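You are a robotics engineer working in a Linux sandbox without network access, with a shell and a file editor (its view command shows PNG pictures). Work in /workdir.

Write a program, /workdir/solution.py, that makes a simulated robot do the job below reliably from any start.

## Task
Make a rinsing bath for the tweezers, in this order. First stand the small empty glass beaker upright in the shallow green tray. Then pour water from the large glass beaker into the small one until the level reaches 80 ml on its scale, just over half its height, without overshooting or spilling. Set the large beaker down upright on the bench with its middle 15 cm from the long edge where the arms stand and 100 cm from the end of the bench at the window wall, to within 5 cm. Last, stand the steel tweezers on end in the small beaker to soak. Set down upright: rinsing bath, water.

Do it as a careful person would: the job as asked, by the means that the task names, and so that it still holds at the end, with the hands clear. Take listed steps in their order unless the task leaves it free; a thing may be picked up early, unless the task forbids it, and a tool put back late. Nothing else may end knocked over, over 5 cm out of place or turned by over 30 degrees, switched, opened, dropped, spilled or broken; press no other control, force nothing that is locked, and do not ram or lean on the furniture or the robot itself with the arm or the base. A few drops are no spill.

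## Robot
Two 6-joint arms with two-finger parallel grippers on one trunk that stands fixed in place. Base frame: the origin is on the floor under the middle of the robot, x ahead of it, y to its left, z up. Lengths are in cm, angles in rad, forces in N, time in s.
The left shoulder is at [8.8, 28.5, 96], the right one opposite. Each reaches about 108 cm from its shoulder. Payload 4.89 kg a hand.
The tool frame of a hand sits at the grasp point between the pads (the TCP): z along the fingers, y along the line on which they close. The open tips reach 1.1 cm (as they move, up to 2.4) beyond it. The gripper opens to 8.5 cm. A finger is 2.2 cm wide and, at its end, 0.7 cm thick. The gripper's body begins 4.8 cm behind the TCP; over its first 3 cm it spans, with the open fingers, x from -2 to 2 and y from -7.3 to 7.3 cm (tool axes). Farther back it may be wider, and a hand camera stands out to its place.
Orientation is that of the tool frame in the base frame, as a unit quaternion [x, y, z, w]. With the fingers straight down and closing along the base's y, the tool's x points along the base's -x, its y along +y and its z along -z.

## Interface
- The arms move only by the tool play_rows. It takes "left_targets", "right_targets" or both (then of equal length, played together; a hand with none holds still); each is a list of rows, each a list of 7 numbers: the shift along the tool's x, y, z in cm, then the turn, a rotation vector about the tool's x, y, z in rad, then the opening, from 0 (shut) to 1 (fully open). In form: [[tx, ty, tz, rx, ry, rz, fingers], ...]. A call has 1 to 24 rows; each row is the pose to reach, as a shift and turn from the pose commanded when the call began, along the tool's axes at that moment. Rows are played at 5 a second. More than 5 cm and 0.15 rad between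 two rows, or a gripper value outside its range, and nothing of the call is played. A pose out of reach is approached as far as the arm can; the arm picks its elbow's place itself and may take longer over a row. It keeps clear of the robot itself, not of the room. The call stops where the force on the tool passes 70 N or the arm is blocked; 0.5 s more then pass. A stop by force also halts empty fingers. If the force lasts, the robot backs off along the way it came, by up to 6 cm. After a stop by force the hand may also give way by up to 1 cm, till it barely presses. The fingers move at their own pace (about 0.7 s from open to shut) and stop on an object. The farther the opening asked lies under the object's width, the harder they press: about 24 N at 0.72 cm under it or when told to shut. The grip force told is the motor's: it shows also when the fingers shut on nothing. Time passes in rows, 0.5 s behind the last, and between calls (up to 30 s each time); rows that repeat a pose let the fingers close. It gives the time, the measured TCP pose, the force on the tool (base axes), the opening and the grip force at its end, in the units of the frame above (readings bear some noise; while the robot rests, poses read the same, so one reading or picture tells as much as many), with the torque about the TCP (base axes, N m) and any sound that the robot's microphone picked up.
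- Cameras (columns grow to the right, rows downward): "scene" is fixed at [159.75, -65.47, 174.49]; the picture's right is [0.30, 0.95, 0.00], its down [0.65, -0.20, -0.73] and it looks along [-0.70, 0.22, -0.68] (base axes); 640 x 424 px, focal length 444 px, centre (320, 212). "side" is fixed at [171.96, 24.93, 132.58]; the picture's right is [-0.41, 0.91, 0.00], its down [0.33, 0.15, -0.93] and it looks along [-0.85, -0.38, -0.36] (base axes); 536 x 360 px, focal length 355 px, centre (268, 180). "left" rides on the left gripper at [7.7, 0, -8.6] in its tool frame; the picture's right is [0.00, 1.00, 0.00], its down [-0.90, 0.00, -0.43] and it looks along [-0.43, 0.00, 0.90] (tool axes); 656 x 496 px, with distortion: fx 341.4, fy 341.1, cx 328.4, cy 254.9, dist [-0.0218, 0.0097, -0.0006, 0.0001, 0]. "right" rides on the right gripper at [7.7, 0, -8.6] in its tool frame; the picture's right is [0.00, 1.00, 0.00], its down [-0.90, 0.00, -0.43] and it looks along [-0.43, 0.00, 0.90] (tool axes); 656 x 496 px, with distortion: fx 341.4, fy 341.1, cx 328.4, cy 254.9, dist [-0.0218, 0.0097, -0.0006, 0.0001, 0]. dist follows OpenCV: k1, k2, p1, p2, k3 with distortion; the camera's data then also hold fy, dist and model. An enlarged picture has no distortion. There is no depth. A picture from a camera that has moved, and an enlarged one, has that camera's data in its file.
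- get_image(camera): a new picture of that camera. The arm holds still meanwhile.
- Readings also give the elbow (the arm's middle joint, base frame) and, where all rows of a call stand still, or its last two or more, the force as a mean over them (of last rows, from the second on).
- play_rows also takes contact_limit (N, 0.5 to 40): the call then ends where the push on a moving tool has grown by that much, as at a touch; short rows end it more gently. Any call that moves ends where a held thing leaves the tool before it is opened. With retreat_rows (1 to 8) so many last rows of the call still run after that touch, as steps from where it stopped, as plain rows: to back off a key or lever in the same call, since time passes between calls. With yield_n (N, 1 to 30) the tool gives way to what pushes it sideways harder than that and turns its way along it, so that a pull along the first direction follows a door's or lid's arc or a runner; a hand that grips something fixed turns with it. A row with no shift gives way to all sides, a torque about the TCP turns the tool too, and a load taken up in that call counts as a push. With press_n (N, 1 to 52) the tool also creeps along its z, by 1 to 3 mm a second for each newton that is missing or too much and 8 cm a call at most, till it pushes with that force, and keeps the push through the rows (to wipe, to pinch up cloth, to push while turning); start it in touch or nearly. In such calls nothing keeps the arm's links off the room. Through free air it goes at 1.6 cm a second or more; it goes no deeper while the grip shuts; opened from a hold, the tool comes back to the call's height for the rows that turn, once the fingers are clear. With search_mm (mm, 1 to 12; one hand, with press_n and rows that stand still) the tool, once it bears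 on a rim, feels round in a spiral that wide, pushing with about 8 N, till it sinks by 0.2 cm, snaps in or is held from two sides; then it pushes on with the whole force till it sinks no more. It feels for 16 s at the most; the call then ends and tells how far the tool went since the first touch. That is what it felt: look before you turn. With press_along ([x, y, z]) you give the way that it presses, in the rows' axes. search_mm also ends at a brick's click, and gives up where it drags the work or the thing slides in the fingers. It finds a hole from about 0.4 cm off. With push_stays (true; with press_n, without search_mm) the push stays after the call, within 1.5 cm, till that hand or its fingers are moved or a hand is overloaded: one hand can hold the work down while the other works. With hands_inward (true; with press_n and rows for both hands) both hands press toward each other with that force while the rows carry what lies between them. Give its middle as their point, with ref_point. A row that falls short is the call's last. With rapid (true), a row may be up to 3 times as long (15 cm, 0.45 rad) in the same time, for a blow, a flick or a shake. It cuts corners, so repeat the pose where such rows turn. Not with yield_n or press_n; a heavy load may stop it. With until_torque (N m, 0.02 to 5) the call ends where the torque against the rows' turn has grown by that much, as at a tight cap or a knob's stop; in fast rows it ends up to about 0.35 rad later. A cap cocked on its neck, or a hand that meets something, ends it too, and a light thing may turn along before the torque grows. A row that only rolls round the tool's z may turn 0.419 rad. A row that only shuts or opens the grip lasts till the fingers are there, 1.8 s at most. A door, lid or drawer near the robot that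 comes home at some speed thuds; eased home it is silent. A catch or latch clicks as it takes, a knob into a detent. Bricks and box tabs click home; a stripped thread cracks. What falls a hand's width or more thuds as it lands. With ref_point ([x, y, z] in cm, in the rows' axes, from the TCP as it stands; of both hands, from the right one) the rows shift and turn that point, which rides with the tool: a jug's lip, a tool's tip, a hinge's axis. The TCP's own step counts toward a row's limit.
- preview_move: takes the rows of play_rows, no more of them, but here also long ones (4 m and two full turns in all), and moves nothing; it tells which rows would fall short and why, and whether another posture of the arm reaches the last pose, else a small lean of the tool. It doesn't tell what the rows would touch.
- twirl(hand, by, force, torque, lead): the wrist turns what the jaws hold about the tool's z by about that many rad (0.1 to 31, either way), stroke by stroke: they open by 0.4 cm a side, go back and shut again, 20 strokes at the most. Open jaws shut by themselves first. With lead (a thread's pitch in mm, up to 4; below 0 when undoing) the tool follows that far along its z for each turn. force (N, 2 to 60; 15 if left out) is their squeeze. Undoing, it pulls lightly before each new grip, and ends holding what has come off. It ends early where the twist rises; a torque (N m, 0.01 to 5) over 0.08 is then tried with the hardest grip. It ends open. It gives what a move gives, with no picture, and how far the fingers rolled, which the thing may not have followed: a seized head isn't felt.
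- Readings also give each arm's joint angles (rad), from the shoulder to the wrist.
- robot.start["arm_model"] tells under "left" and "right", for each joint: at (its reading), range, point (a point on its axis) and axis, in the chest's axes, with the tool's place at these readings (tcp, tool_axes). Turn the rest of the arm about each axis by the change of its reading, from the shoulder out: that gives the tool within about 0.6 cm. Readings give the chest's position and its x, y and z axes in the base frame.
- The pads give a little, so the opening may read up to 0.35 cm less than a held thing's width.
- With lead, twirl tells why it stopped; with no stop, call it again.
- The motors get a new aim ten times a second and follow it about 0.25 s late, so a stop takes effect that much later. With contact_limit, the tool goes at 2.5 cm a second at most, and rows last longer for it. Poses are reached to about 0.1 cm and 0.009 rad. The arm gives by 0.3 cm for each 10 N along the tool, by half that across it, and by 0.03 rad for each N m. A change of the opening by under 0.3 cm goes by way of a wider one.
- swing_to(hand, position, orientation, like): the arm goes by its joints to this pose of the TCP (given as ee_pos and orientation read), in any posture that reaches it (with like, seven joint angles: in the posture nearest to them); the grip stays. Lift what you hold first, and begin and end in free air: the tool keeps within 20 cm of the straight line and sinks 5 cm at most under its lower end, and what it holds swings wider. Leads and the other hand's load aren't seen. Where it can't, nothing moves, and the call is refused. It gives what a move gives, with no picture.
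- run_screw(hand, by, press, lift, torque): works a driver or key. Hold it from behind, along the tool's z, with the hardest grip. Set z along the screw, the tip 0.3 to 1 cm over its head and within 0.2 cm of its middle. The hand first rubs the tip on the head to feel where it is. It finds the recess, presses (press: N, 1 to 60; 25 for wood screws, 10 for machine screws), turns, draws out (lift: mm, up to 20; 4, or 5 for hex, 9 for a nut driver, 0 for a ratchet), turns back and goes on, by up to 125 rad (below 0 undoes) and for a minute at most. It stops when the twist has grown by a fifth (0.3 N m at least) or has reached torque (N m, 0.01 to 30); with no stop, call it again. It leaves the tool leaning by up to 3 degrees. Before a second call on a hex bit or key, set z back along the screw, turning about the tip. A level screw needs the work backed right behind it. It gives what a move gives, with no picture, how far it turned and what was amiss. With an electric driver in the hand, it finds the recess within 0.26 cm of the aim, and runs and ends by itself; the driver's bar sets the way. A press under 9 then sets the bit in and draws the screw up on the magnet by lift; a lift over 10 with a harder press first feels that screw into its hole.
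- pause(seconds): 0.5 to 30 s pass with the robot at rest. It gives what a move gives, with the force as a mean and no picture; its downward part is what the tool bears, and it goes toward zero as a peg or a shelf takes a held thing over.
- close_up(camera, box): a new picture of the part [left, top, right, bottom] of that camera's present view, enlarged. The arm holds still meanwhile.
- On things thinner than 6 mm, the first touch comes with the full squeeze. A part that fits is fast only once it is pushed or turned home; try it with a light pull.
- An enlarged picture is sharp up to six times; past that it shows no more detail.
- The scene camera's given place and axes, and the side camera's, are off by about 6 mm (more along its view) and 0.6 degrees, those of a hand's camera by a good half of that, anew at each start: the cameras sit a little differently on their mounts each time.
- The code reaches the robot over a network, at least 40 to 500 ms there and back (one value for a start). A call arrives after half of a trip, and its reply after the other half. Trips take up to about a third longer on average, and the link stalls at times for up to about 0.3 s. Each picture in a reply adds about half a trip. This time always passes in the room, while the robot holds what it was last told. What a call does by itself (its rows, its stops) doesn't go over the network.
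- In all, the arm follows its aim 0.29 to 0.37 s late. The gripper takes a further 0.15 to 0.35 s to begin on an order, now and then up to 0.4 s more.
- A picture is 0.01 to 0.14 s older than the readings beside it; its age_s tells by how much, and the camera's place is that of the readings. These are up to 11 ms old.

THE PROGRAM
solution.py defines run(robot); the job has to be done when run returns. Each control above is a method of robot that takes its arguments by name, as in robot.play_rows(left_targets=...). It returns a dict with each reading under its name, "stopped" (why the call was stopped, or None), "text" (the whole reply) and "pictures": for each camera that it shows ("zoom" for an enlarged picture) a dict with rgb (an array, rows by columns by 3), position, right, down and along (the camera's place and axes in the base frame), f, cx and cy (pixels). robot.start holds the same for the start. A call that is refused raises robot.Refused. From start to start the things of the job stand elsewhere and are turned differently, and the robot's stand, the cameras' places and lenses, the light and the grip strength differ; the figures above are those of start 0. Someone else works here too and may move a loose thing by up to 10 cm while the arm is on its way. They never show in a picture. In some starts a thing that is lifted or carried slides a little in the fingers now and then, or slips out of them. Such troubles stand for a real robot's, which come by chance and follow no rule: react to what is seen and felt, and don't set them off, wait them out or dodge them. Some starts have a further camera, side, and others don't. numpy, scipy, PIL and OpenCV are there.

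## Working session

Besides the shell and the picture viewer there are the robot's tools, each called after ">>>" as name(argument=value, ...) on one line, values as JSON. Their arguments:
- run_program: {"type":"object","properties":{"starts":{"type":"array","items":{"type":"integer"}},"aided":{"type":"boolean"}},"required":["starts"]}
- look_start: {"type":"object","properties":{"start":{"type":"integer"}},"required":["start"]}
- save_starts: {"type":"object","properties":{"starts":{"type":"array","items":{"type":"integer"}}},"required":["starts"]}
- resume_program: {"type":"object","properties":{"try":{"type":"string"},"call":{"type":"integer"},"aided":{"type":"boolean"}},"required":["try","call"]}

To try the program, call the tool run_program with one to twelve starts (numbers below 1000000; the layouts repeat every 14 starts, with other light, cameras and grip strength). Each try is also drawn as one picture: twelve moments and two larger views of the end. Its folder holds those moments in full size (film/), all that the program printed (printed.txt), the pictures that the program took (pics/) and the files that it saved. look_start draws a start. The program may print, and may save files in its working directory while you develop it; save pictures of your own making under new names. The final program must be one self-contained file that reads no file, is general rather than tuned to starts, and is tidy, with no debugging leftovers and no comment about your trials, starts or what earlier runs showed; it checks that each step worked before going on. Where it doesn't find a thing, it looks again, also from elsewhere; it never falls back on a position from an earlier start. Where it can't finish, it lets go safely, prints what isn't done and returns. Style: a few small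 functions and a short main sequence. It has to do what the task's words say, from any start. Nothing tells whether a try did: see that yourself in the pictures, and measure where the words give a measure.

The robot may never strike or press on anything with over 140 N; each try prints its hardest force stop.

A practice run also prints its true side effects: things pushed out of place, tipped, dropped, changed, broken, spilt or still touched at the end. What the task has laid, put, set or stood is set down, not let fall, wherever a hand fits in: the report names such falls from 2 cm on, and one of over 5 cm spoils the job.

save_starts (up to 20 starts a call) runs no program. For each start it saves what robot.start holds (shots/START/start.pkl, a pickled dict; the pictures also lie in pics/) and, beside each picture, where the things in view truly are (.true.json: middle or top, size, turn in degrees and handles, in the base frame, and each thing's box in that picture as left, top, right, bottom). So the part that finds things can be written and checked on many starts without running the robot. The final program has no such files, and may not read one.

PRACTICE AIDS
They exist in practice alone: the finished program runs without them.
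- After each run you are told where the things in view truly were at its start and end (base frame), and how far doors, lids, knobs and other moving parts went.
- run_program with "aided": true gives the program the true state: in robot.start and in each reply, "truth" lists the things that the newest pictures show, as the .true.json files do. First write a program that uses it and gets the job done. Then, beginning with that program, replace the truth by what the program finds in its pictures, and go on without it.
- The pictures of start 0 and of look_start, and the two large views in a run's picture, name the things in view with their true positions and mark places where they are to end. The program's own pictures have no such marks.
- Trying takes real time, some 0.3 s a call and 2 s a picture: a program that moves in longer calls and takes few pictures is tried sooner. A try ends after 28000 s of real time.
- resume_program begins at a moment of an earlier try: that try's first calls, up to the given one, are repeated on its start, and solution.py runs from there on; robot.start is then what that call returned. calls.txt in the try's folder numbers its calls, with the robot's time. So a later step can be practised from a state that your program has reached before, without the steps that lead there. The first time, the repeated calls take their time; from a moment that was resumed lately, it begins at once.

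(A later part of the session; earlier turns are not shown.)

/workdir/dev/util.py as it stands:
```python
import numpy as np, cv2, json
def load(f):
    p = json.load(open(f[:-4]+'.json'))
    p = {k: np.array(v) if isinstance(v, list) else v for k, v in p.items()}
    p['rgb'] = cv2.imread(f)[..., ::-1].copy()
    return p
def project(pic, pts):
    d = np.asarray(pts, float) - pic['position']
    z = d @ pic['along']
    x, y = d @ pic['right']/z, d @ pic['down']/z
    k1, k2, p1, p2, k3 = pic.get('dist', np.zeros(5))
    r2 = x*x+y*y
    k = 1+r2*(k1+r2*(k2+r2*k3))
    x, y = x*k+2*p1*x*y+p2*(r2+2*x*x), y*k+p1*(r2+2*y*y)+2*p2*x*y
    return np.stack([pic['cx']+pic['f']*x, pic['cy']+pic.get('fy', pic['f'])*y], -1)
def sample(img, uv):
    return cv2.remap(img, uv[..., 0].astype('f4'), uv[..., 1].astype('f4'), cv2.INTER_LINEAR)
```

>>> run_program(starts=[0,1,2,4,5,6,7,8,9,10,11,13], aided=true)

```text
start 0: the program ran to its end; ended at 33 s after 19 calls; force stops 0; side effects: none; picture: runs/008_start0/film.png
truly, at the start (base frame, cm): small rinsing beaker middle [72.1, 36.2, 78.5], turned -121.0 degrees; good cell tray top [75.4, 1.9, 75.2], turned -168.0 degrees; water beaker middle [87.8, 20.9, 79.7], turned -86.0 degrees; bench back strip top [76.0, -50.0, 75.0], turned 90.0 degrees; steel tweezers middle [65.0, -39.6, 75.4], turned 77.0 degrees; good cell tray middle [75.4, 1.9, 76.3], turned -168.0 degrees; tweezers leg middle [65.7, -38.5, 75.4], turned to -0.0 degrees (shut 0.0, open 5.0); sponge middle [77.0, 47.0, 76.6]
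truly, at the end (base frame, cm): small rinsing beaker middle [72.1, 36.2, 78.5], turned -121.0 degrees; good cell tray top [75.4, 1.9, 75.2], turned -168.0 degrees; water beaker middle [87.8, 20.9, 79.7], turned -86.0 degrees; bench back strip top [76.0, -50.0, 75.0], turned 90.0 degrees; steel tweezers middle [65.0, -39.6, 75.4], turned 77.0 degrees; sliding cell contact middle [101.2, 30.3, 78.5], slid to 0.0 (shut 0.0, open 1.5); cell tester middle [103.2, 25.7, 77.1], turned 90.0 degrees; tweezers leg middle [65.7, -38.5, 75.4], turned to -0.0 degrees (shut 0.0, open 5.0); load test key middle [105.2, 29.0, 77.8], slid to -0.0 (shut 0.0, open 0.3); blue sponge bowl middle [90.2, 42.0, 78.4], turned 90.0 degrees; power strip switch middle [105.5, 5.0, 78.5], turned to 12.0 degrees (shut -12.0, open 12.0); lithium cell middle [103.0, 38.2, 76.3], turned 180.0 degrees; good cell tray middle [75.4, 1.9, 76.3], turned -168.0 degrees; lithium cell middle [103.0, 40.8, 76.3], turned 180.0 degrees; lithium cell middle [103.0, 43.4, 76.3], turned 180.0 degrees; pen middle [114.0, 27.0, 75.5], turned 102.0 degrees
truly, parts that move: tweezers leg turns from 0 (shut) to 5 (open) degrees: -0 at the start, -0 to -0 on the way, -0 at the end; sliding cell contact slides from 0 (shut) to 15 (open) mm: 0 at the start, 0 to 0 on the way, 0 at the end; load test key slides from 0 (shut) to 3 (open) mm: -0 at the start, -0 to -0 on the way, -0 at the end; power strip switch turns from -12 (shut) to 12 (open) degrees: 12 at the start, 12 to 12 on the way, 12 at the end

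start 1: the program ran to its end; ended at 34 s after 19 calls; force stops 0; side effects: none; picture: runs/008_start1/film.png
truly, at the start (base frame, cm): small rinsing beaker middle [54.2, 14.4, 78.5], turned -70.0 degrees; good cell tray top [53.1, -8.6, 75.2], turned -14.0 degrees; water beaker middle [39.0, 6.1, 79.7], turned 114.0 degrees; bench back strip top [41.0, -60.0, 75.0], turned 90.0 degrees; steel tweezers middle [52.1, -43.3, 75.4], turned 96.0 degrees; blue sponge bowl middle [55.2, 32.0, 78.4], turned 90.0 degrees; sliding cell contact middle [66.2, 20.3, 78.5], slid to 0.0 (shut 0.0, open 1.5); mint pen cup middle [59.5, -50.5, 79.6], turned 90.0 degrees; aluminium heat sink middle [59.5, -39.5, 76.4], turned 102.0 degrees; iron plug middle [70.5, -24.5, 79.6], turned 90.0 degrees; load test key middle [70.2, 19.0, 77.8], slid to -0.0 (shut 0.0, open 0.3); tweezers leg middle [52.5, -42.0, 75.4], turned to -0.0 degrees (shut 0.0, open 5.0); cell tester middle [68.2, 15.8, 77.1], turned 90.0 degrees; lithium cell middle [68.0, 28.2, 76.3], turned -180.0 degrees; brown scrap bowl middle [74.0, -36.5, 76.4], turned 90.0 degrees; lithium cell middle [68.0, 30.8, 76.3], turned -180.0 degrees
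truly, at the end (base frame, cm): small rinsing beaker middle [54.2, 14.4, 78.5], turned -70.0 degrees; good cell tray top [53.1, -8.6, 75.2], turned -14.0 degrees; water beaker middle [39.0, 6.1, 79.7], turned 114.0 degrees; bench back strip top [41.0, -60.0, 75.0], turned 90.0 degrees; steel tweezers middle [52.1, -43.3, 75.4], turned 96.0 degrees; mint pen cup middle [59.5, -50.5, 79.6], turned 90.0 degrees; tweezers leg middle [52.5, -42.0, 75.4], turned to -0.0 degrees (shut 0.0, open 5.0); aluminium heat sink middle [59.5, -39.5, 76.4], turned 102.0 degrees; good cell tray middle [53.1, -8.6, 76.3], turned -14.0 degrees; brown scrap bowl middle [74.0, -36.5, 76.4], turned 90.0 degrees; iron plug middle [70.5, -24.5, 79.6], turned 90.0 degrees; sliding cell contact middle [66.2, 20.3, 78.5], slid to 0.0 (shut 0.0, open 1.5); blue sponge bowl middle [55.2, 32.0, 78.4], turned 90.0 degrees; cell tester middle [68.2, 15.8, 77.1], turned 90.0 degrees; sponge middle [42.0, 37.0, 76.6]; glue gun middle [65.8, -66.6, 76.3], turned 82.0 degrees
truly, parts that move: sliding cell contact slides from 0 (shut) to 15 (open) mm: 0 at the start, 0 to 0 on the way, 0 at the end; load test key slides from 0 (shut) to 3 (open) mm: -0 at the start, -0 to -0 on the way, -0 at the end; tweezers leg turns from 0 (shut) to 5 (open) degrees: -0 at the start, -0 to -0 on the way, -0 at the end

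start 2: the program ran to its end; ended at 29 s after 19 calls; force stops 0; side effects: none; picture: runs/008_start2/film.png
truly, at the start (base frame, cm): small rinsing beaker middle [37.8, 19.7, 78.5], turned 115.0 degrees; good cell tray top [40.9, -12.2, 75.2], turned 87.0 degrees; water beaker middle [47.2, 7.6, 79.7], turned 166.0 degrees; bench back strip top [46.0, -60.0, 75.0], turned 90.0 degrees; blue sponge bowl middle [60.2, 32.0, 78.4], turned 90.0 degrees; sliding cell contact middle [71.2, 20.3, 78.5], slid to 0.0 (shut 0.0, open 1.5); sponge middle [47.0, 37.0, 76.6]; lithium cell middle [73.0, 30.8, 76.3], turned 180.0 degrees; lithium cell middle [73.0, 28.2, 76.3], turned 180.0 degrees; lithium cell middle [73.0, 33.4, 76.3], turned 180.0 degrees; lithium cell middle [73.0, 36.0, 76.3], turned -180.0 degrees; lithium cell middle [73.0, 38.6, 76.3], turned -180.0 degrees; untested cell tray middle [73.0, 36.0, 76.1], turned 90.0 degrees; load test key middle [75.2, 19.0, 77.8], slid to -0.0 (shut 0.0, open 0.3); iron plug middle [75.5, -24.5, 79.6], turned 90.0 degrees; lithium cell middle [73.0, 41.2, 76.3], turned 180.0 degrees
truly, at the end (base frame, cm): small rinsing beaker middle [37.8, 19.7, 78.5], turned 115.0 degrees; good cell tray top [40.9, -12.2, 75.2], turned 87.0 degrees; water beaker middle [47.2, 7.6, 79.7], turned 166.0 degrees; bench back strip top [46.0, -60.0, 75.0], turned 90.0 degrees; steel tweezers middle [33.7, -33.1, 75.4], turned 94.0 degrees; tweezers leg middle [34.1, -31.8, 75.4], turned to -0.0 degrees (shut 0.0, open 5.0); good cell tray middle [40.9, -12.2, 76.3], turned 87.0 degrees; sliding cell contact middle [71.2, 20.3, 78.5], slid to 0.0 (shut 0.0, open 1.5); blue sponge bowl middle [60.2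, 32.0, 78.4], turned 90.0 degrees; cell tester middle [73.2, 15.7, 77.1], turned 90.0 degrees; sponge middle [47.0, 37.0, 76.6]; load test key middle [75.2, 19.0, 77.8], slid to -0.0 (shut 0.0, open 0.3); power strip switch middle [75.5, -5.0, 78.5], turned to 12.0 degrees (shut -12.0, open 12.0); lithium cell middle [73.0, 28.2, 76.3], turned 180.0 degrees; lithium cell middle [73.0, 30.8, 76.3], turned 180.0 degrees; aluminium heat sink middle [64.5, -39.5, 76.4], turned 102.0 degrees
truly, parts that move: sliding cell contact slides from 0 (shut) to 15 (open) mm: 0 at the start, 0 to 0 on the way, 0 at the end; load test key slides from 0 (shut) to 3 (open) mm: -0 at the start, -0 to -0 on the way, -0 at the end; tweezers leg turns from 0 (shut) to 5 (open) degrees: -0 at the start, -0 to -0 on the way, -0 at the end; power strip switch turns from -12 (shut) to 12 (open) degrees: 12 at the start, 12 to 12 on the way, 12 at the end

start 4: the program ran to its end; ended at 25 s after 19 calls; force stops 0; side effects: none; picture: runs/008_start4/film.png
truly, at the start (base frame, cm): small rinsing beaker middle [50.0, 15.2, 78.5], turned 177.0 degrees; good cell tray top [40.8, -6.1, 75.2], turned 108.0 degrees; water beaker middle [42.1, 6.1, 79.7], turned 7.0 degrees; bench back strip top [46.0, -60.0, 75.0], turned 90.0 degrees; steel tweezers middle [46.6, -51.6, 75.4], turned 27.0 degrees; iron plug middle [75.5, -24.5, 79.6], turned 90.0 degrees; blue sponge bowl middle [60.2, 32.0, 78.4], turned 90.0 degrees; sliding cell contact middle [71.2, 20.3, 78.5], slid to 0.0 (shut 0.0, open 1.5); aluminium heat sink middle [64.5, -39.5, 76.4], turned 102.0 degrees; load test key middle [75.2, 19.0, 77.8], slid to -0.0 (shut 0.0, open 0.3); cell tester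 middle [73.2, 15.7, 77.1], turned 90.0 degrees; sponge middle [47.0, 37.0, 76.6]; lithium cell middle [73.0, 28.2, 76.3], turned 180.0 degrees; lithium cell middle [73.0, 30.8, 76.3], turned 180.0 degrees; mint pen cup middle [64.5, -50.5, 79.6], turned 90.0 degrees; brown scrap bowl middle [79.0, -36.5, 76.4], turned 90.0 degrees
truly, at the end (base frame, cm): small rinsing beaker middle [50.0, 15.2, 78.5], turned 177.0 degrees; good cell tray top [40.8, -6.1, 75.2], turned 108.0 degrees; water beaker middle [42.1, 6.1, 79.7], turned 7.0 degrees; bench back strip top [46.0, -60.0, 75.0], turned 90.0 degrees; steel tweezers middle [46.6, -51.6, 75.4], turned 27.0 degrees; good cell tray middle [40.8, -6.1, 76.3], turned 108.0 degrees; tweezers leg middle [47.9, -51.5, 75.4], turned to -0.0 degrees (shut 0.0, open 5.0); mint pen cup middle [64.5, -50.5, 79.6], turned 90.0 degrees; aluminium heat sink middle [64.5, -39.5, 76.4], turned 102.0 degrees; blue sponge bowl middle [60.2, 32.0, 78.4], turned 90.0 degrees; sponge middle [47.0, 37.0, 76.6]; sliding cell contact middle [71.2, 20.3, 78.5], slid to 0.0 (shut 0.0, open 1.5); glue gun middle [70.7, -66.7, 76.3], turned 82.0 degrees; cell tester middle [73.2, 15.7, 77.1], turned 90.0 degrees; glue gun trigger middle [70.6, -66.2, 76.3], turned to -0.0 degrees (shut 0.0, open 20.0); power strip switch middle [75.5, -5.0, 78.5], turned to 12.0 degrees (shut -12.0, open 12.0)
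truly, parts that move: sliding cell contact slides from 0 (shut) to 15 (open) mm: 0 at the start, 0 to 0 on the way, 0 at the end; load test key slides from 0 (shut) to 3 (open) mm: -0 at the start, -0 to -0 on the way, -0 at the end; tweezers leg turns from 0 (shut) to 5 (open) degrees: -0 at the start, -0 to -0 on the way, -0 at the end; power strip switch turns from -12 (shut) to 12 (open) degrees: 12 at the start, 12 to 12 on the way, 12 at the end; glue gun trigger turns from 0 (shut) to 20 (open) degrees: -0 at the start, -0 to -0 on the way, -0 at the end

start 5: the program ran to its end; ended at 28 s after 19 calls; force stops 0; side effects: none; picture: runs/008_start5/film.png
truly, at the start (base frame, cm): small rinsing beaker middle [42.1, 18.4, 78.5], turned -105.0 degrees; good cell tray top [50.4, -7.5, 75.2], turned -62.0 degrees; water beaker middle [52.7, 12.1, 79.7], turned 2.0 degrees; bench back strip top [51.0, -65.0, 75.0], turned 90.0 degrees; steel tweezers middle [45.5, -61.4, 75.4], turned -77.0 degrees; blue sponge bowl middle [65.2, 27.0, 78.4], turned 90.0 degrees; sliding cell contact middle [76.2, 15.3, 78.5], slid to 0.0 (shut 0.0, open 1.5); sponge middle [52.0, 32.0, 76.6]; good cell tray middle [50.4, -7.5, 76.3], turned -62.0 degrees; load test key middle [80.2, 14.0, 77.8], slid to -0.0 (shut 0.0, open 0.3); cell tester middle [78.2, 10.8, 77.1], turned 90.0 degrees; aluminium heat sink middle [69.5, -44.5, 76.4], turned 102.0 degrees; iron plug middle [80.5, -29.5, 79.6], turned 90.0 degrees; lithium cell middle [78.0, 23.2, 76.3], turned -180.0 degrees; lithium cell middle [78.0, 25.8, 76.3], turned -180.0 degrees; mint pen cup middle [69.5, -55.5, 79.6], turned 90.0 degrees
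truly, at the end (base frame, cm): small rinsing beaker middle [42.1, 18.4, 78.5], turned -105.0 degrees; good cell tray top [50.4, -7.5, 75.2], turned -62.0 degrees; water beaker middle [52.7, 12.1, 79.7], turned 2.0 degrees; bench back strip top [51.0, -65.0, 75.0], turned 90.0 degrees; steel tweezers middle [45.5, -61.4, 75.4], turned -77.0 degrees; tweezers leg middle [45.3, -62.7, 75.4], turned to -0.0 degrees (shut 0.0, open 5.0); blue sponge bowl middle [65.2, 27.0, 78.4], turned 90.0 degrees; sponge middle [52.0, 32.0, 76.6]; good cell tray middle [50.4, -7.5, 76.3], turned -62.0 degrees; sliding cell contact middle [76.2, 15.3, 78.5], slid to 0.0 (shut 0.0, open 1.5); cell tester middle [78.2, 10.8, 77.1], turned 90.0 degrees; load test key middle [80.2, 14.0, 77.8], slid to -0.0 (shut 0.0, open 0.3); lithium cell middle [78.0, 23.2, 76.3], turned -180.0 degrees; mint pen cup middle [69.5, -55.5, 79.6], turned 90.0 degrees; lithium cell middle [78.0, 25.8, 76.3], turned -180.0 degrees; lithium cell middle [78.0, 28.4, 76.3], turned -180.0 degrees
truly, parts that move: sliding cell contact slides from 0 (shut) to 15 (open) mm: 0 at the start, 0 to 0 on the way, 0 at the end; load test key slides from 0 (shut) to 3 (open) mm: -0 at the start, -0 to -0 on the way, -0 at the end; tweezers leg turns from 0 (shut) to 5 (open) degrees: -0 at the start, -0 to -0 on the way, -0 at the end; glue gun trigger turns from 0 (shut) to 20 (open) degrees: -0 at the start, -0 to -0 on the way, -0 at the end

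start 6: the program ran to its end; ended at 32 s after 19 calls; force stops 0; side effects: none; picture: runs/008_start6/film.png
truly, at the start (base frame, cm): small rinsing beaker middle [35.8, 21.2, 78.5], turned -97.0 degrees; good cell tray top [37.7, -14.5, 75.2], turned 18.0 degrees; water beaker middle [46.1, 13.2, 79.7], turned 90.0 degrees; bench back strip top [46.0, -65.0, 75.0], turned 90.0 degrees; steel tweezers middle [38.3, -51.9, 75.4], turned 29.0 degrees; blue sponge bowl middle [60.2, 27.0, 78.4], turned 90.0 degrees; sponge middle [47.0, 32.0, 76.6]; sliding cell contact middle [71.2, 15.3, 78.5], slid to 0.0 (shut 0.0, open 1.5); iron plug middle [75.5, -29.5, 79.6], turned 90.0 degrees; lithium cell middle [73.0, 23.2, 76.3], turned -180.0 degrees; load test key middle [75.2, 14.0, 77.8], slid to -0.0 (shut 0.0, open 0.3); aluminium heat sink middle [64.5, -44.5, 76.4], turned 102.0 degrees; lithium cell middle [73.0, 25.8, 76.3], turned -180.0 degrees; lithium cell middle [73.0, 28.4, 76.3], turned -180.0 degrees; cell tester middle [73.2, 10.8, 77.1], turned 90.0 degrees; lithium cell middle [73.0, 31.0, 76.3], turned -180.0 degrees
truly, at the end (base frame, cm): small rinsing beaker middle [35.8, 21.2, 78.5], turned -97.0 degrees; good cell tray top [37.7, -14.5, 75.2], turned 18.0 degrees; water beaker middle [46.1, 13.2, 79.7], turned 90.0 degrees; bench back strip top [46.0, -65.0, 75.0], turned 90.0 degrees; steel tweezers middle [38.3, -51.9, 75.4], turned 29.0 degrees; blue sponge bowl middle [60.2, 27.0, 78.4], turned 90.0 degrees; tweezers leg middle [39.6, -51.8, 75.4], turned to -0.0 degrees (shut 0.0, open 5.0); sponge middle [47.0, 32.0, 76.6]; sliding cell contact middle [71.2, 15.3, 78.5], slid to 0.0 (shut 0.0,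 open 1.5); cell tester middle [73.2, 10.8, 77.1], turned 90.0 degrees; load test key middle [75.2, 14.0, 77.8], slid to -0.0 (shut 0.0, open 0.3); lithium cell middle [73.0, 23.2, 76.3], turned -180.0 degrees; good cell tray middle [37.7, -14.5, 76.3], turned 18.0 degrees; lithium cell middle [73.0, 25.8, 76.3], turned -180.0 degrees; mint pen cup middle [64.5, -55.5, 79.6], turned 90.0 degrees; lithium cell middle [73.0, 28.4, 76.3], turned -180.0 degrees
truly, parts that move: sliding cell contact slides from 0 (shut) to 15 (open) mm: 0 at the start, 0 to 0 on the way, 0 at the end; load test key slides from 0 (shut) to 3 (open) mm: -0 at the start, -0 to -0 on the way, -0 at the end; tweezers leg turns from 0 (shut) to 5 (open) degrees: -0 at the start, -0 to -0 on the way, -0 at the end; glue gun trigger turns from 0 (shut) to 20 (open) degrees: -0 at the start, -0 to -0 on the way, -0 at the end

start 7: the program ran to its end; ended at 32 s after 19 calls; force stops 0; side effects: none; picture: runs/008_start7/film.png
truly, at the start (base frame, cm): small rinsing beaker middle [35.0, 21.5, 78.5], turned 55.0 degrees; good cell tray top [51.3, -5.8, 75.2], turned 133.0 degrees; water beaker middle [53.4, 13.9, 79.7], turned 70.0 degrees; bench back strip top [41.0, -60.0, 75.0], turned 90.0 degrees; iron plug middle [70.5, -24.5, 79.6], turned 90.0 degrees; power strip switch middle [70.5, -5.0, 78.5], turned to 12.0 degrees (shut -12.0, open 12.0); brown scrap bowl middle [74.0, -36.5, 76.4], turned 90.0 degrees; blue sponge bowl middle [55.2, 32.0, 78.4], turned 90.0 degrees; aluminium heat sink middle [59.5, -39.5, 76.4], turned 102.0 degrees; iron stand middle [83.0, -17.0, 77.1], turned 90.0 degrees; sliding cell contact middle [66.2, 20.3, 78.5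], slid to 0.0 (shut 0.0, open 1.5); lithium cell middle [68.0, 28.2, 76.3], turned 180.0 degrees; lithium cell middle [68.0, 30.8, 76.3], turned 180.0 degrees; lithium cell middle [68.0, 33.4, 76.3], turned 180.0 degrees; load test key middle [70.2, 19.0, 77.8], slid to -0.0 (shut 0.0, open 0.3); lithium cell middle [68.0, 36.0, 76.3], turned -180.0 degrees
truly, at the end (base frame, cm): small rinsing beaker middle [35.0, 21.5, 78.5], turned 55.0 degrees; good cell tray top [51.3, -5.8, 75.2], turned 133.0 degrees; water beaker middle [53.4, 13.9, 79.7], turned 70.0 degrees; bench back strip top [41.0, -60.0, 75.0], turned 90.0 degrees; steel tweezers middle [43.2, -48.4, 75.4], turned 72.0 degrees; sliding cell contact middle [66.2, 20.3, 78.5], slid to 0.0 (shut 0.0, open 1.5); cell tester middle [68.2, 15.7, 77.1], turned 90.0 degrees; load test key middle [70.2, 19.0, 77.8], slid to -0.0 (shut 0.0, open 0.3); blue sponge bowl middle [55.2, 32.0, 78.4], turned 90.0 degrees; tweezers leg middle [44.1, -47.3, 75.4], turned to -0.0 degrees (shut 0.0, open 5.0); good cell tray middle [51.3, -5.8, 76.3], turned 133.0 degrees; lithium cell middle [68.0, 28.2, 76.3], turned 180.0 degrees; mint pen cup middle [59.5, -50.5, 79.6], turned 90.0 degrees; lithium cell middle [68.0, 30.8, 76.3], turned 180.0 degrees; power strip switch middle [70.5, -5.0, 78.5], turned to 12.0 degrees (shut -12.0, open 12.0); lithium cell middle [68.0, 33.4, 76.3], turned 180.0 degrees
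truly, parts that move: power strip switch turns from -12 (shut) to 12 (open) degrees: 12 at the start, 12 to 12 on the way, 12 at the end; sliding cell contact slides from 0 (shut) to 15 (open) mm: 0 at the start, 0 to 0 on the way, 0 at the end; load test key slides from 0 (shut) to 3 (open) mm: -0 at the start, -0 to -0 on the way, -0 at the end; tweezers leg turns from 0 (shut) to 5 (open) degrees: -0 at the start, -0 to -0 on the way, -0 at the end; glue gun trigger turns from 0 (shut) to 20 (open) degrees: -0 at the start, -0 to -0 on the way, -0 at the end

start 8: the program ran to its end; ended at 30 s after 19 calls; force stops 0; side effects: none; picture: runs/008_start8/film.png
truly, at the start (base frame, cm): small rinsing beaker middle [39.7, 25.3, 78.5], turned 29.0 degrees; good cell tray top [41.6, -1.4, 75.2], turned -57.0 degrees; water beaker middle [54.8, 17.8, 79.7], turned 74.0 degrees; bench back strip top [46.0, -60.0, 75.0], turned 90.0 degrees; steel tweezers middle [39.7, -43.6, 75.4], turned -61.0 degrees; blue sponge bowl middle [60.2, 32.0, 78.4], turned 90.0 degrees; sponge middle [47.0, 37.0, 76.6]; good cell tray middle [41.6, -1.4, 76.3], turned -57.0 degrees; iron plug middle [75.5, -24.5, 79.6], turned 90.0 degrees; power strip switch middle [75.5, -5.0, 78.5], turned to 12.0 degrees (shut -12.0, open 12.0); sliding cell contact middle [71.2, 20.3, 78.5], slid to 0.0 (shut 0.0, open 1.5); lithium cell middle [73.0, 30.8, 76.3], turned 180.0 degrees; lithium cell middle [73.0, 33.4, 76.3], turned 180.0 degrees; lithium cell middle [73.0, 28.2, 76.3], turned 180.0 degrees; lithium cell middle [73.0, 36.0, 76.3], turned -180.0 degrees; lithium cell middle [73.0, 38.6, 76.3], turned -180.0 degrees
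truly, at the end (base frame, cm): small rinsing beaker middle [39.7, 25.3, 78.5], turned 29.0 degrees; good cell tray top [41.6, -1.4, 75.2], turned -57.0 degrees; water beaker middle [54.8, 17.8, 79.7], turned 74.0 degrees; bench back strip top [46.0, -60.0, 75.0], turned 90.0 degrees; steel tweezers middle [39.7, -43.6, 75.4], turned -61.0 degrees; blue sponge bowl middle [60.2, 32.0, 78.4], turned 90.0 degrees; sliding cell contact middle [71.2, 20.3, 78.5], slid to 0.0 (shut 0.0, open 1.5); tweezers leg middle [39.9, -44.9, 75.4], turned to -0.0 degrees (shut 0.0, open 5.0); cell tester middle [73.2, 15.7, 77.1], turned 90.0 degrees; load test key middle [75.2, 19.0, 77.8], slid to -0.0 (shut 0.0, open 0.3); sponge middle [47.0, 37.0, 76.6]; lithium cell middle [73.0, 28.2, 76.3], turned 180.0 degrees; lithium cell middle [73.0, 30.8, 76.3], turned 180.0 degrees; good cell tray middle [41.6, -1.4, 76.3], turned -57.0 degrees; lithium cell middle [73.0, 33.4, 76.3], turned 180.0 degrees; lithium cell middle [73.0, 36.0, 76.3], turned -180.0 degrees
truly, parts that move: power strip switch turns from -12 (shut) to 12 (open) degrees: 12 at the start, 12 to 12 on the way, 12 at the end; sliding cell contact slides from 0 (shut) to 15 (open) mm: 0 at the start, 0 to 0 on the way, 0 at the end; tweezers leg turns from 0 (shut) to 5 (open) degrees: -0 at the start, -0 to -0 on the way, -0 at the end; load test key slides from 0 (shut) to 3 (open) mm: -0 at the start, -0 to -0 on the way, -0 at the end

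start 9: the program ran to its end; ended at 30 s after 19 calls; force stops 0; side effects: none; picture: runs/008_start9/film.png
truly, at the start (base frame, cm): small rinsing beaker middle [49.1, 18.7, 78.5], turned 147.0 degrees; good cell tray top [32.8, -7.0, 75.2], turned 122.0 degrees; water beaker middle [44.4, 9.0, 79.7], turned 179.0 degrees; bench back strip top [41.0, -55.0, 75.0], turned 90.0 degrees; steel tweezers middle [34.6, -25.6, 75.4], turned -83.0 degrees; blue sponge bowl middle [55.2, 37.0, 78.4], turned 90.0 degrees; sliding cell contact middle [66.2, 25.3, 78.5], slid to 0.0 (shut 0.0, open 1.5); sponge middle [42.0, 42.0, 76.6]; iron plug middle [70.5, -19.5, 79.6], turned 90.0 degrees; load test key middle [70.2, 24.0, 77.8], slid to -0.0 (shut 0.0, open 0.3); lithium cell middle [68.0, 33.2, 76.3], turned 180.0 degrees; lithium cell middle [68.0, 35.8, 76.3], turned 180.0 degrees; cell tester middle [68.2, 20.7, 77.1], turned 90.0 degrees; lithium cell middle [68.0, 38.4, 76.3], turned 180.0 degrees; aluminium heat sink middle [59.5, -34.5, 76.4], turned 102.0 degrees; lithium cell middle [68.0, 41.0, 76.3], turned -180.0 degrees
truly, at the end (base frame, cm): small rinsing beaker middle [49.1, 18.7, 78.5], turned 147.0 degrees; good cell tray top [32.8, -7.0, 75.2], turned 122.0 degrees; water beaker middle [44.4, 9.0, 79.7], turned 179.0 degrees; bench back strip top [41.0, -55.0, 75.0], turned 90.0 degrees; steel tweezers middle [34.6, -25.6, 75.4], turned -83.0 degrees; tweezers leg middle [34.3, -26.9, 75.4], turned to -0.0 degrees (shut 0.0, open 5.0); good cell tray middle [32.8, -7.0, 76.3], turned 122.0 degrees; sliding cell contact middle [66.2, 25.3, 78.5], slid to 0.0 (shut 0.0, open 1.5); power strip switch middle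 [70.5, 0.0, 78.5], turned to 12.0 degrees (shut -12.0, open 12.0); cell tester middle [68.2, 20.7, 77.1], turned 90.0 degrees; blue sponge bowl middle [55.2, 37.0, 78.4], turned 90.0 degrees; aluminium heat sink middle [59.5, -34.5, 76.4], turned 102.0 degrees; sponge middle [42.0, 42.0, 76.6]; lithium cell middle [68.0, 33.2, 76.3], turned 180.0 degrees; mint pen cup middle [59.5, -45.5, 79.6], turned 90.0 degrees; lithium cell middle [68.0, 35.8, 76.3], turned 180.0 degrees
truly, parts that move: sliding cell contact slides from 0 (shut) to 15 (open) mm: 0 at the start, 0 to 0 on the way, 0 at the end; load test key slides from 0 (shut) to 3 (open) mm: -0 at the start, -0 to -0 on the way, -0 at the end; tweezers leg turns from 0 (shut) to 5 (open) degrees: -0 at the start, -0 to -0 on the way, -0 at the end; power strip switch turns from -12 (shut) to 12 (open) degrees: 12 at the start, 12 to 12 on the way, 12 at the end

start 10: the program ran to its end; ended at 33 s after 19 calls; force stops 0; side effects: none; picture: runs/008_start10/film.png
truly, at the start (base frame, cm): small rinsing beaker middle [43.1, 23.5, 78.5], turned 45.0 degrees; good cell tray top [43.8, -4.7, 75.2], turned 34.0 degrees; water beaker middle [46.9, 10.8, 79.7], turned -148.0 degrees; bench back strip top [51.0, -60.0, 75.0], turned 90.0 degrees; steel tweezers middle [61.9, -35.3, 75.4], turned 101.0 degrees; blue sponge bowl middle [65.2, 32.0, 78.4], turned 90.0 degrees; sponge middle [52.0, 37.0, 76.6]; lithium cell middle [78.0, 38.6, 76.3], turned -180.0 degrees; lithium cell middle [78.0, 36.0, 76.3], turned -180.0 degrees; lithium cell middle [78.0, 41.2, 76.3], turned 180.0 degrees; lithium cell middle [78.0, 33.4, 76.3], turned 180.0 degrees; lithium cell middle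 [78.0, 43.8, 76.3], turned -180.0 degrees; untested cell tray middle [78.0, 36.0, 76.1], turned 90.0 degrees; lithium cell middle [78.0, 30.8, 76.3], turned 180.0 degrees; lithium cell middle [78.0, 28.2, 76.3], turned 180.0 degrees; sliding cell contact middle [76.2, 20.3, 78.5], slid to 0.0 (shut 0.0, open 1.5)
truly, at the end (base frame, cm): small rinsing beaker middle [43.1, 23.5, 78.5], turned 45.0 degrees; good cell tray top [43.8, -4.7, 75.2], turned 34.0 degrees; water beaker middle [46.9, 10.8, 79.7], turned -148.0 degrees; bench back strip top [51.0, -60.0, 75.0], turned 90.0 degrees; steel tweezers middle [61.9, -35.3, 75.4], turned 101.0 degrees; good cell tray middle [43.8, -4.7, 76.3], turned 34.0 degrees; tweezers leg middle [62.2, -33.9, 75.4], turned to -0.0 degrees (shut 0.0, open 5.0); aluminium heat sink middle [69.5, -39.5, 76.4], turned 102.0 degrees; mint pen cup middle [69.5, -50.5, 79.6], turned 90.0 degrees; iron plug middle [80.5, -24.5, 79.6], turned 90.0 degrees; sponge middle [52.0, 37.0, 76.6]; blue sponge bowl middle [65.2, 32.0, 78.4], turned 90.0 degrees; brown scrap bowl middle [84.0, -36.5, 76.4], turned 90.0 degrees; sliding cell contact middle [76.2, 20.3, 78.5], slid to 0.0 (shut 0.0, open 1.5); cell tester middle [78.2, 15.7, 77.1], turned 90.0 degrees; load test key middle [80.2, 19.0, 77.8], slid to -0.0 (shut 0.0, open 0.3)
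truly, parts that move: sliding cell contact slides from 0 (shut) to 15 (open) mm: 0 at the start, 0 to 0 on the way, 0 at the end; tweezers leg turns from 0 (shut) to 5 (open) degrees: -0 at the start, -0 to -0 on the way, -0 at the end; load test key slides from 0 (shut) to 3 (open) mm: -0 at the start, -0 to -0 on the way, -0 at the end; glue gun trigger turns from 0 (shut) to 20 (open) degrees: -0 at the start, -0 to -0 on the way, -0 at the end

start 11: the program ran to its end; ended at 36 s after 19 calls; force stops 0; side effects: none; picture: runs/008_start11/film.png
truly, at the start (base frame, cm): small rinsing beaker middle [32.1, 19.6, 78.5], turned -1.0 degrees; good cell tray top [41.2, -6.5, 75.2], turned 54.0 degrees; water beaker middle [36.0, 10.3, 79.7], turned 131.0 degrees; bench back strip top [41.0, -60.0, 75.0], turned 90.0 degrees; steel tweezers middle [41.3, -54.9, 75.4], turned -72.0 degrees; sliding cell contact middle [66.2, 20.3, 78.5], slid to 0.0 (shut 0.0, open 1.5); load test key middle [70.2, 19.0, 77.8], slid to -0.0 (shut 0.0, open 0.3); blue sponge bowl middle [55.2, 32.0, 78.4], turned 90.0 degrees; cell tester middle [68.2, 15.7, 77.1], turned 90.0 degrees; lithium cell middle [68.0, 28.2, 76.3], turned 180.0 degrees; lithium cell middle [68.0, 30.8, 76.3], turned 180.0 degrees; iron plug middle [70.5, -24.5, 79.6], turned 90.0 degrees; lithium cell middle [68.0, 33.4, 76.3], turned 180.0 degrees; lithium cell middle [68.0, 36.0, 76.3], turned -180.0 degrees; untested cell tray middle [68.0, 36.0, 76.1], turned 90.0 degrees; pen middle [79.0, 17.0, 75.5], turned 102.0 degrees
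truly, at the end (base frame, cm): small rinsing beaker middle [32.1, 19.6, 78.5], turned -1.0 degrees; good cell tray top [41.2, -6.5, 75.2], turned 54.0 degrees; water beaker middle [36.0, 10.3, 79.7], turned 131.0 degrees; bench back strip top [41.0, -60.0, 75.0], turned 90.0 degrees; steel tweezers middle [41.3, -54.9, 75.4], turned -72.0 degrees; good cell tray middle [41.2, -6.5, 76.3], turned 54.0 degrees; tweezers leg middle [41.2, -56.3, 75.4], turned to -0.0 degrees (shut 0.0, open 5.0); mint pen cup middle [59.5, -50.5, 79.6], turned 90.0 degrees; sponge middle [42.0, 37.0, 76.6]; blue sponge bowl middle [55.2, 32.0, 78.4], turned 90.0 degrees; aluminium heat sink middle [59.5, -39.5, 76.4], turned 102.0 degrees; glue gun middle [65.7, -66.7, 76.3], turned 82.0 degrees; sliding cell contact middle [66.2, 20.3, 78.5], slid to 0.0 (shut 0.0, open 1.5); glue gun trigger middle [65.6, -66.2, 76.3], turned to -0.0 degrees (shut 0.0, open 20.0); cell tester middle [68.2, 15.7, 77.1], turned 90.0 degrees; load test key middle [70.2, 19.0, 77.8], slid to -0.0 (shut 0.0, open 0.3)
truly, parts that move: sliding cell contact slides from 0 (shut) to 15 (open) mm: 0 at the start, 0 to 0 on the way, 0 at the end; load test key slides from 0 (shut) to 3 (open) mm: -0 at the start, -0 to -0 on the way, -0 at the end; tweezers leg turns from 0 (shut) to 5 (open) degrees: -0 at the start, -0 to -0 on the way, -0 at the end; glue gun trigger turns from 0 (shut) to 20 (open) degrees: -0 at the start, -0 to -0 on the way, -0 at the end

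start 13: the program ran to its end; ended at 37 s after 19 calls; force stops 0; side effects: none; picture: runs/008_start13/film.png
truly, at the start (base frame, cm): small rinsing beaker middle [43.1, 19.9, 78.5], turned -11.0 degrees; good cell tray top [42.7, -12.7, 75.2], turned -73.0 degrees; water beaker middle [43.0, 8.9, 79.7], turned 82.0 degrees; bench back strip top [46.0, -65.0, 75.0], turned 90.0 degrees; steel tweezers middle [43.8, -38.7, 75.4], turned 162.0 degrees; sliding cell contact middle [71.2, 15.3, 78.5], slid to 0.0 (shut 0.0, open 1.5); blue sponge bowl middle [60.2, 27.0, 78.4], turned 90.0 degrees; load test key middle [75.2, 14.0, 77.8], slid to -0.0 (shut 0.0, open 0.3); lithium cell middle [73.0, 23.2, 76.3], turned 180.0 degrees; lithium cell middle [73.0, 25.8, 76.3], turned 180.0 degrees; cell tester middle [73.2, 10.7, 77.1], turned 90.0 degrees; lithium cell middle [73.0, 28.4, 76.3], turned 180.0 degrees; lithium cell middle [73.0, 31.0, 76.3], turned -180.0 degrees; untested cell tray middle [73.0, 31.0, 76.1], turned 90.0 degrees; lithium cell middle [73.0, 33.6, 76.3], turned -180.0 degrees; sponge middle [47.0, 32.0, 76.6]
truly, at the end (base frame, cm): small rinsing beaker middle [43.1, 19.9, 78.5], turned -11.0 degrees; good cell tray top [42.7, -12.7, 75.2], turned -73.0 degrees; water beaker middle [43.0, 8.9, 79.7], turned 82.0 degrees; bench back strip top [46.0, -65.0, 75.0], turned 90.0 degrees; steel tweezers middle [43.8, -38.7, 75.4], turned 162.0 degrees; tweezers leg middle [42.8, -37.8, 75.4], turned to -0.0 degrees (shut 0.0, open 5.0); good cell tray middle [42.7, -12.7, 76.3], turned -73.0 degrees; sponge middle [47.0, 32.0, 76.6]; blue sponge bowl middle [60.2, 27.0, 78.4], turned 90.0 degrees; aluminium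 heat sink middle [64.5, -44.5, 76.4], turned 102.0 degrees; sliding cell contact middle [71.2, 15.3, 78.5], slid to 0.0 (shut 0.0, open 1.5); mint pen cup middle [64.5, -55.5, 79.6], turned 90.0 degrees; cell tester middle [73.2, 10.7, 77.1], turned 90.0 degrees; lithium cell middle [73.0, 23.2, 76.3], turned 180.0 degrees; lithium cell middle [73.0, 25.8, 76.3], turned 180.0 degrees; iron plug middle [75.5, -29.5, 79.6], turned 90.0 degrees
truly, parts that move: sliding cell contact slides from 0 (shut) to 15 (open) mm: 0 at the start, 0 to 0 on the way, 0 at the end; load test key slides from 0 (shut) to 3 (open) mm: -0 at the start, -0 to -0 on the way, -0 at the end; tweezers leg turns from 0 (shut) to 5 (open) degrees: -0 at the start, -0 to -0 on the way, -0 at the end
```

```bash
ls /workdir/runs/*/log.pkl
```

```text
/workdir/runs/008_start0/log.pkl
/workdir/runs/008_start1/log.pkl
/workdir/runs/008_start10/log.pkl
/workdir/runs/008_start11/log.pkl
/workdir/runs/008_start13/log.pkl
/workdir/runs/008_start2/log.pkl
/workdir/runs/008_start4/log.pkl
/workdir/runs/008_start5/log.pkl
/workdir/runs/008_start6/log.pkl
/workdir/runs/008_start7/log.pkl
/workdir/runs/008_start8/log.pkl
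/workdir/runs/008_start9/log.pkl
```

```bash
cd /workdir/dev
cat > vis.py <<'EOF'
from util import *
from scipy import ndimage, optimize
from scipy.spatial.transform import Rotation as Rot
import pickle, glob
rad = np.radians
BENCH = 75.0
def logs():
    for n in (0,1,2,4,5,6,7,8,9,10,11,13):
        yield n, pickle.load(open(f'/workdir/runs/008_start{n}/log.pkl','rb'))

def frame(pic):
    return np.column_stack([pic['right'], pic['down'], pic['along']])

def corrected(pic, mount):
    F = frame(pic)
    right, down, along = (F @ Rot.from_rotvec(mount[3:]).as_matrix()).T
    return dict(pic, position=pic['position'] + F @ mount[:3], right=right, down=down, along=along)

def rays(pic, uv):
    K = np.array([[pic['f'], 0, pic['cx']], [0, pic.get('fy', pic['f']), pic['cy']], [0, 0, 1]])
    xy = cv2.undistortPoints(np.reshape(uv, (-1, 1, 2)).astype(float), K, pic.get('dist'))[:, 0]
    d = np.c_[xy, np.ones(len(xy))] @ frame(pic).T
    return d / np.linalg.norm(d, axis=1, keepdims=True)

def grey(pic):
    return cv2.cvtColor(pic['rgb'], cv2.COLOR_RGB2GRAY)

def calibrate(pics, verbose=False):
    sift = cv2.SIFT_create(2500, contrastThreshold=0.015, enable_precise_upscale=True)
    keys = [sift.detectAndCompute(grey(p), None) for p in pics]
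    pairs = []
    for i in range(len(pics)):
        for j in range(i):
            good = [m for m, n in cv2.BFMatcher().knnMatch(keys[i][1], keys[j][1], k=2) if m.distance < 0.75*n.distance]
            a = np.array([keys[i][0][m.queryIdx].pt for m in good]); b = np.array([keys[j][0][m.trainIdx].pt for m in good])
            moved = np.linalg.norm(a - b, axis=1) > 4
            if moved.any(): pairs.append((pics[i], pics[j], a[moved], b[moved]))
    def misses(mount):
        out = []
        for p, q, a, b in pairs:
            p, q = corrected(p, mount), corrected(q, mount)
            u, v, base = rays(p, a), rays(q, b), q['position'] - p['position']
            size = np.hypot(*(np.linalg.norm(np.cross(base, w), axis=1) for w in (u, v)))
            out.append(p['f'] * np.cross(u, v) @ base / size)
        return np.r_[np.concatenate(out), mount[:3]/0.6, mount[3:]/0.012]
    mount = np.zeros(6)
    for scale in (3, 0.4):
        mount = optimize.least_squares(misses, mount, loss='cauchy', f_scale=scale, x_scale=[1]*3+[0.02]*3).x
    if verbose:
        m = misses(mount); print([len(p[2]) for p in pairs], np.median(abs(misses(np.zeros(6)))).round(2), np.median(abs(m)).round(2), mount[:3].round(2), np.degrees(mount[3:]).round(2))
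    return mount
EOF
cat > t2.py <<'EOF'
from vis import *
import time
M = {}
for n, L in logs():
    for c in ('left', 'right'):
        t=time.time(); print(n, c, end=' ')
        M[n, c] = calibrate([L[k+'_'+c] for k in ('start','over','work0','work1')], True)
    ref = calibrate([L[k] for k in ('start_left','over_left','work0_left','work1_left','small','large_top','large')])
    print('     diff to 7 views', (M[n,'left']-ref)[:3].round(2), np.degrees((M[n,'left']-ref)[3:]).round(2))
pickle.dump(M, open('mounts.pkl', 'wb'))
EOF
time python3 t2.py; python3 - <<'EOF'
import sys; sys.path.insert(0,'/workdir/dev')
from vis import *
rows=[]
for n,L in logs():
    if n in (0,9,6):
        rows.append(np.hstack([cv2.resize(L[k]['rgb'],(480,363),interpolation=cv2.INTER_AREA) for k in ('over_left','work0_left','work1_left','work1_right')]))
cv2.imwrite('/workdir/v/a.png',np.vstack(rows)[...,::-1])
EOF
```

```text
0 left [316, 108, 248, 180, 199, 152] 0.21 0.11 [-0.22  0.01  0.01] [-0.04 -0.03 -0.11]
0 right [281, 115, 152, 178, 189, 139] 0.36 0.1 [ 0.14  0.07 -0.35] [-0.19  0.26  0.13]
     diff to 7 views [ 0.01  0.04 -0.06] [ 0.   -0.    0.01]
1 left [77, 136, 124, 81, 70, 114] 0.89 0.36 [-0.15  0.07 -0.36] [ 0.07  0.05 -0.01]
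1 right [109, 61, 149, 75, 172, 213] 1.74 0.23 [-0.09 -0.29 -0.31] [-0.   -0.4   0.44]
     diff to 7 views [ 0.03  0.12 -0.05] [ 0.09 -0.02 -0.05]
2 left [109, 107, 205, 77, 146, 128] 1.77 0.26 [-0.15  0.1  -0.2 ] [-0.36  0.37 -0.04]
2 right [117, 67, 174, 105, 214, 182] 1.63 0.13 [-0.06  0.02 -0.84] [-0.32  0.41 -0.08]
     diff to 7 views [-0.01 -0.01  0.03] [ 0.    0.01 -0.02]
4 left [77, 126, 191, 136, 123, 118] 0.71 0.16 [ 0.05 -0.05  0.2 ] [ 0.16 -0.16  0.02]
4 right [82, 46, 193, 50, 185, 155] 1.16 0.1 [-0.23 -0.01 -0.44] [ 0.12 -0.24  0.39]
     diff to 7 views [ 0.01 -0.    0.07] [ 0.    0.02 -0.04]
5 left [42, 84, 185, 91, 147, 101] 0.69 0.12 [-0.04 -0.11  0.02] [ 0.03  0.31 -0.16]
5 right [85, 85, 263, 87, 278, 197] 0.83 0.11 [0.23 0.04 0.29] [-0.08  0.09  0.05]
     diff to 7 views [-0.02 -0.01  0.01] [ 0.01  0.02 -0.02]
6 left [52, 150, 158, 86, 115, 88] 1.92 0.14 [0.24 0.46 0.12] [ 0.01  0.17 -0.07]
6 right [106, 97, 212, 85, 226, 206] 0.25 0.11 [-0.04  0.02 -0.28] [0.12 0.03 0.08]
     diff to 7 views [0.01 0.02 0.  ] [ 0.01 -0.   -0.03]
7 left [83, 84, 143, 53, 92, 114] 1.99 0.59 [-0.33  0.18 -0.3 ] [ 0.07 -0.15  0.22]
7 right [38, 35, 89, 23, 120, 133] 0.87 0.18 [ 0.06 -0.01 -0.15] [-0.06 -0.28 -0.32]
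     diff to 7 views [ 0.    0.03 -0.03] [ 0.01 -0.   -0.  ]
8 left [97, 133, 219, 92, 134, 148] 2.24 0.18 [-0.16 -0.04  0.31] [-0.16 -0.28 -0.15]
8 right [97, 55, 258, 64, 289, 217] 2.25 0.12 [ 0.19  0.26 -0.4 ] [-0.09  0.51 -0.32]
     diff to 7 views [ 0.02 -0.    0.01] [-0.02 -0.02  0.02]
9 left [52, 85, 136, 66, 79, 77] 1.05 0.21 [0.1  0.03 0.46] [-0.13  0.06 -0.17]
9 right [66, 46, 99, 54, 93, 112] 1.1 0.18 [-0.09  0.1   0.21] [ 0.04 -0.21 -0.09]
     diff to 7 views [-0.03 -0.02 -0.01] [-0.01  0.02  0.  ]
10 left [68, 63, 194, 42, 126, 116] 1.05 0.16 [-0.01  0.11  0.89] [-0.09 -0.08 -0.15]
10 right [82, 102, 272, 90, 300, 192] 1.18 0.11 [-0.03 -0.21  0.17] [-0.15  0.35  0.08]
     diff to 7 views [-0.    0.07  0.07] [ 0.01 -0.01  0.04]
11 left [63, 88, 134, 67, 86, 84] 2.86 0.48 [ 0.44 -0.1   0.19] [ 0.1  0.2 -0.2]
11 right [48, 39, 109, 39, 122, 147] 0.54 0.16 [-0.34 -0.14 -0.15] [0.   0.03 0.08]
     diff to 7 views [-0.    0.06 -0.  ] [ 0.04  0.   -0.02]
13 left [61, 111, 186, 61, 121, 96] 1.3 0.23 [ 0.12  0.13 -0.26] [-0.28 -0.18  0.26]
13 right [94, 79, 190, 93, 195, 163] 0.28 0.11 [0.07 0.12 0.03] [ 0.22 -0.05 -0.09]
     diff to 7 views [ 0.01 -0.04  0.03] [-0.   -0.01  0.05]
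real	0m21.937s
user	0m31.730s
sys	0m1.360s
```

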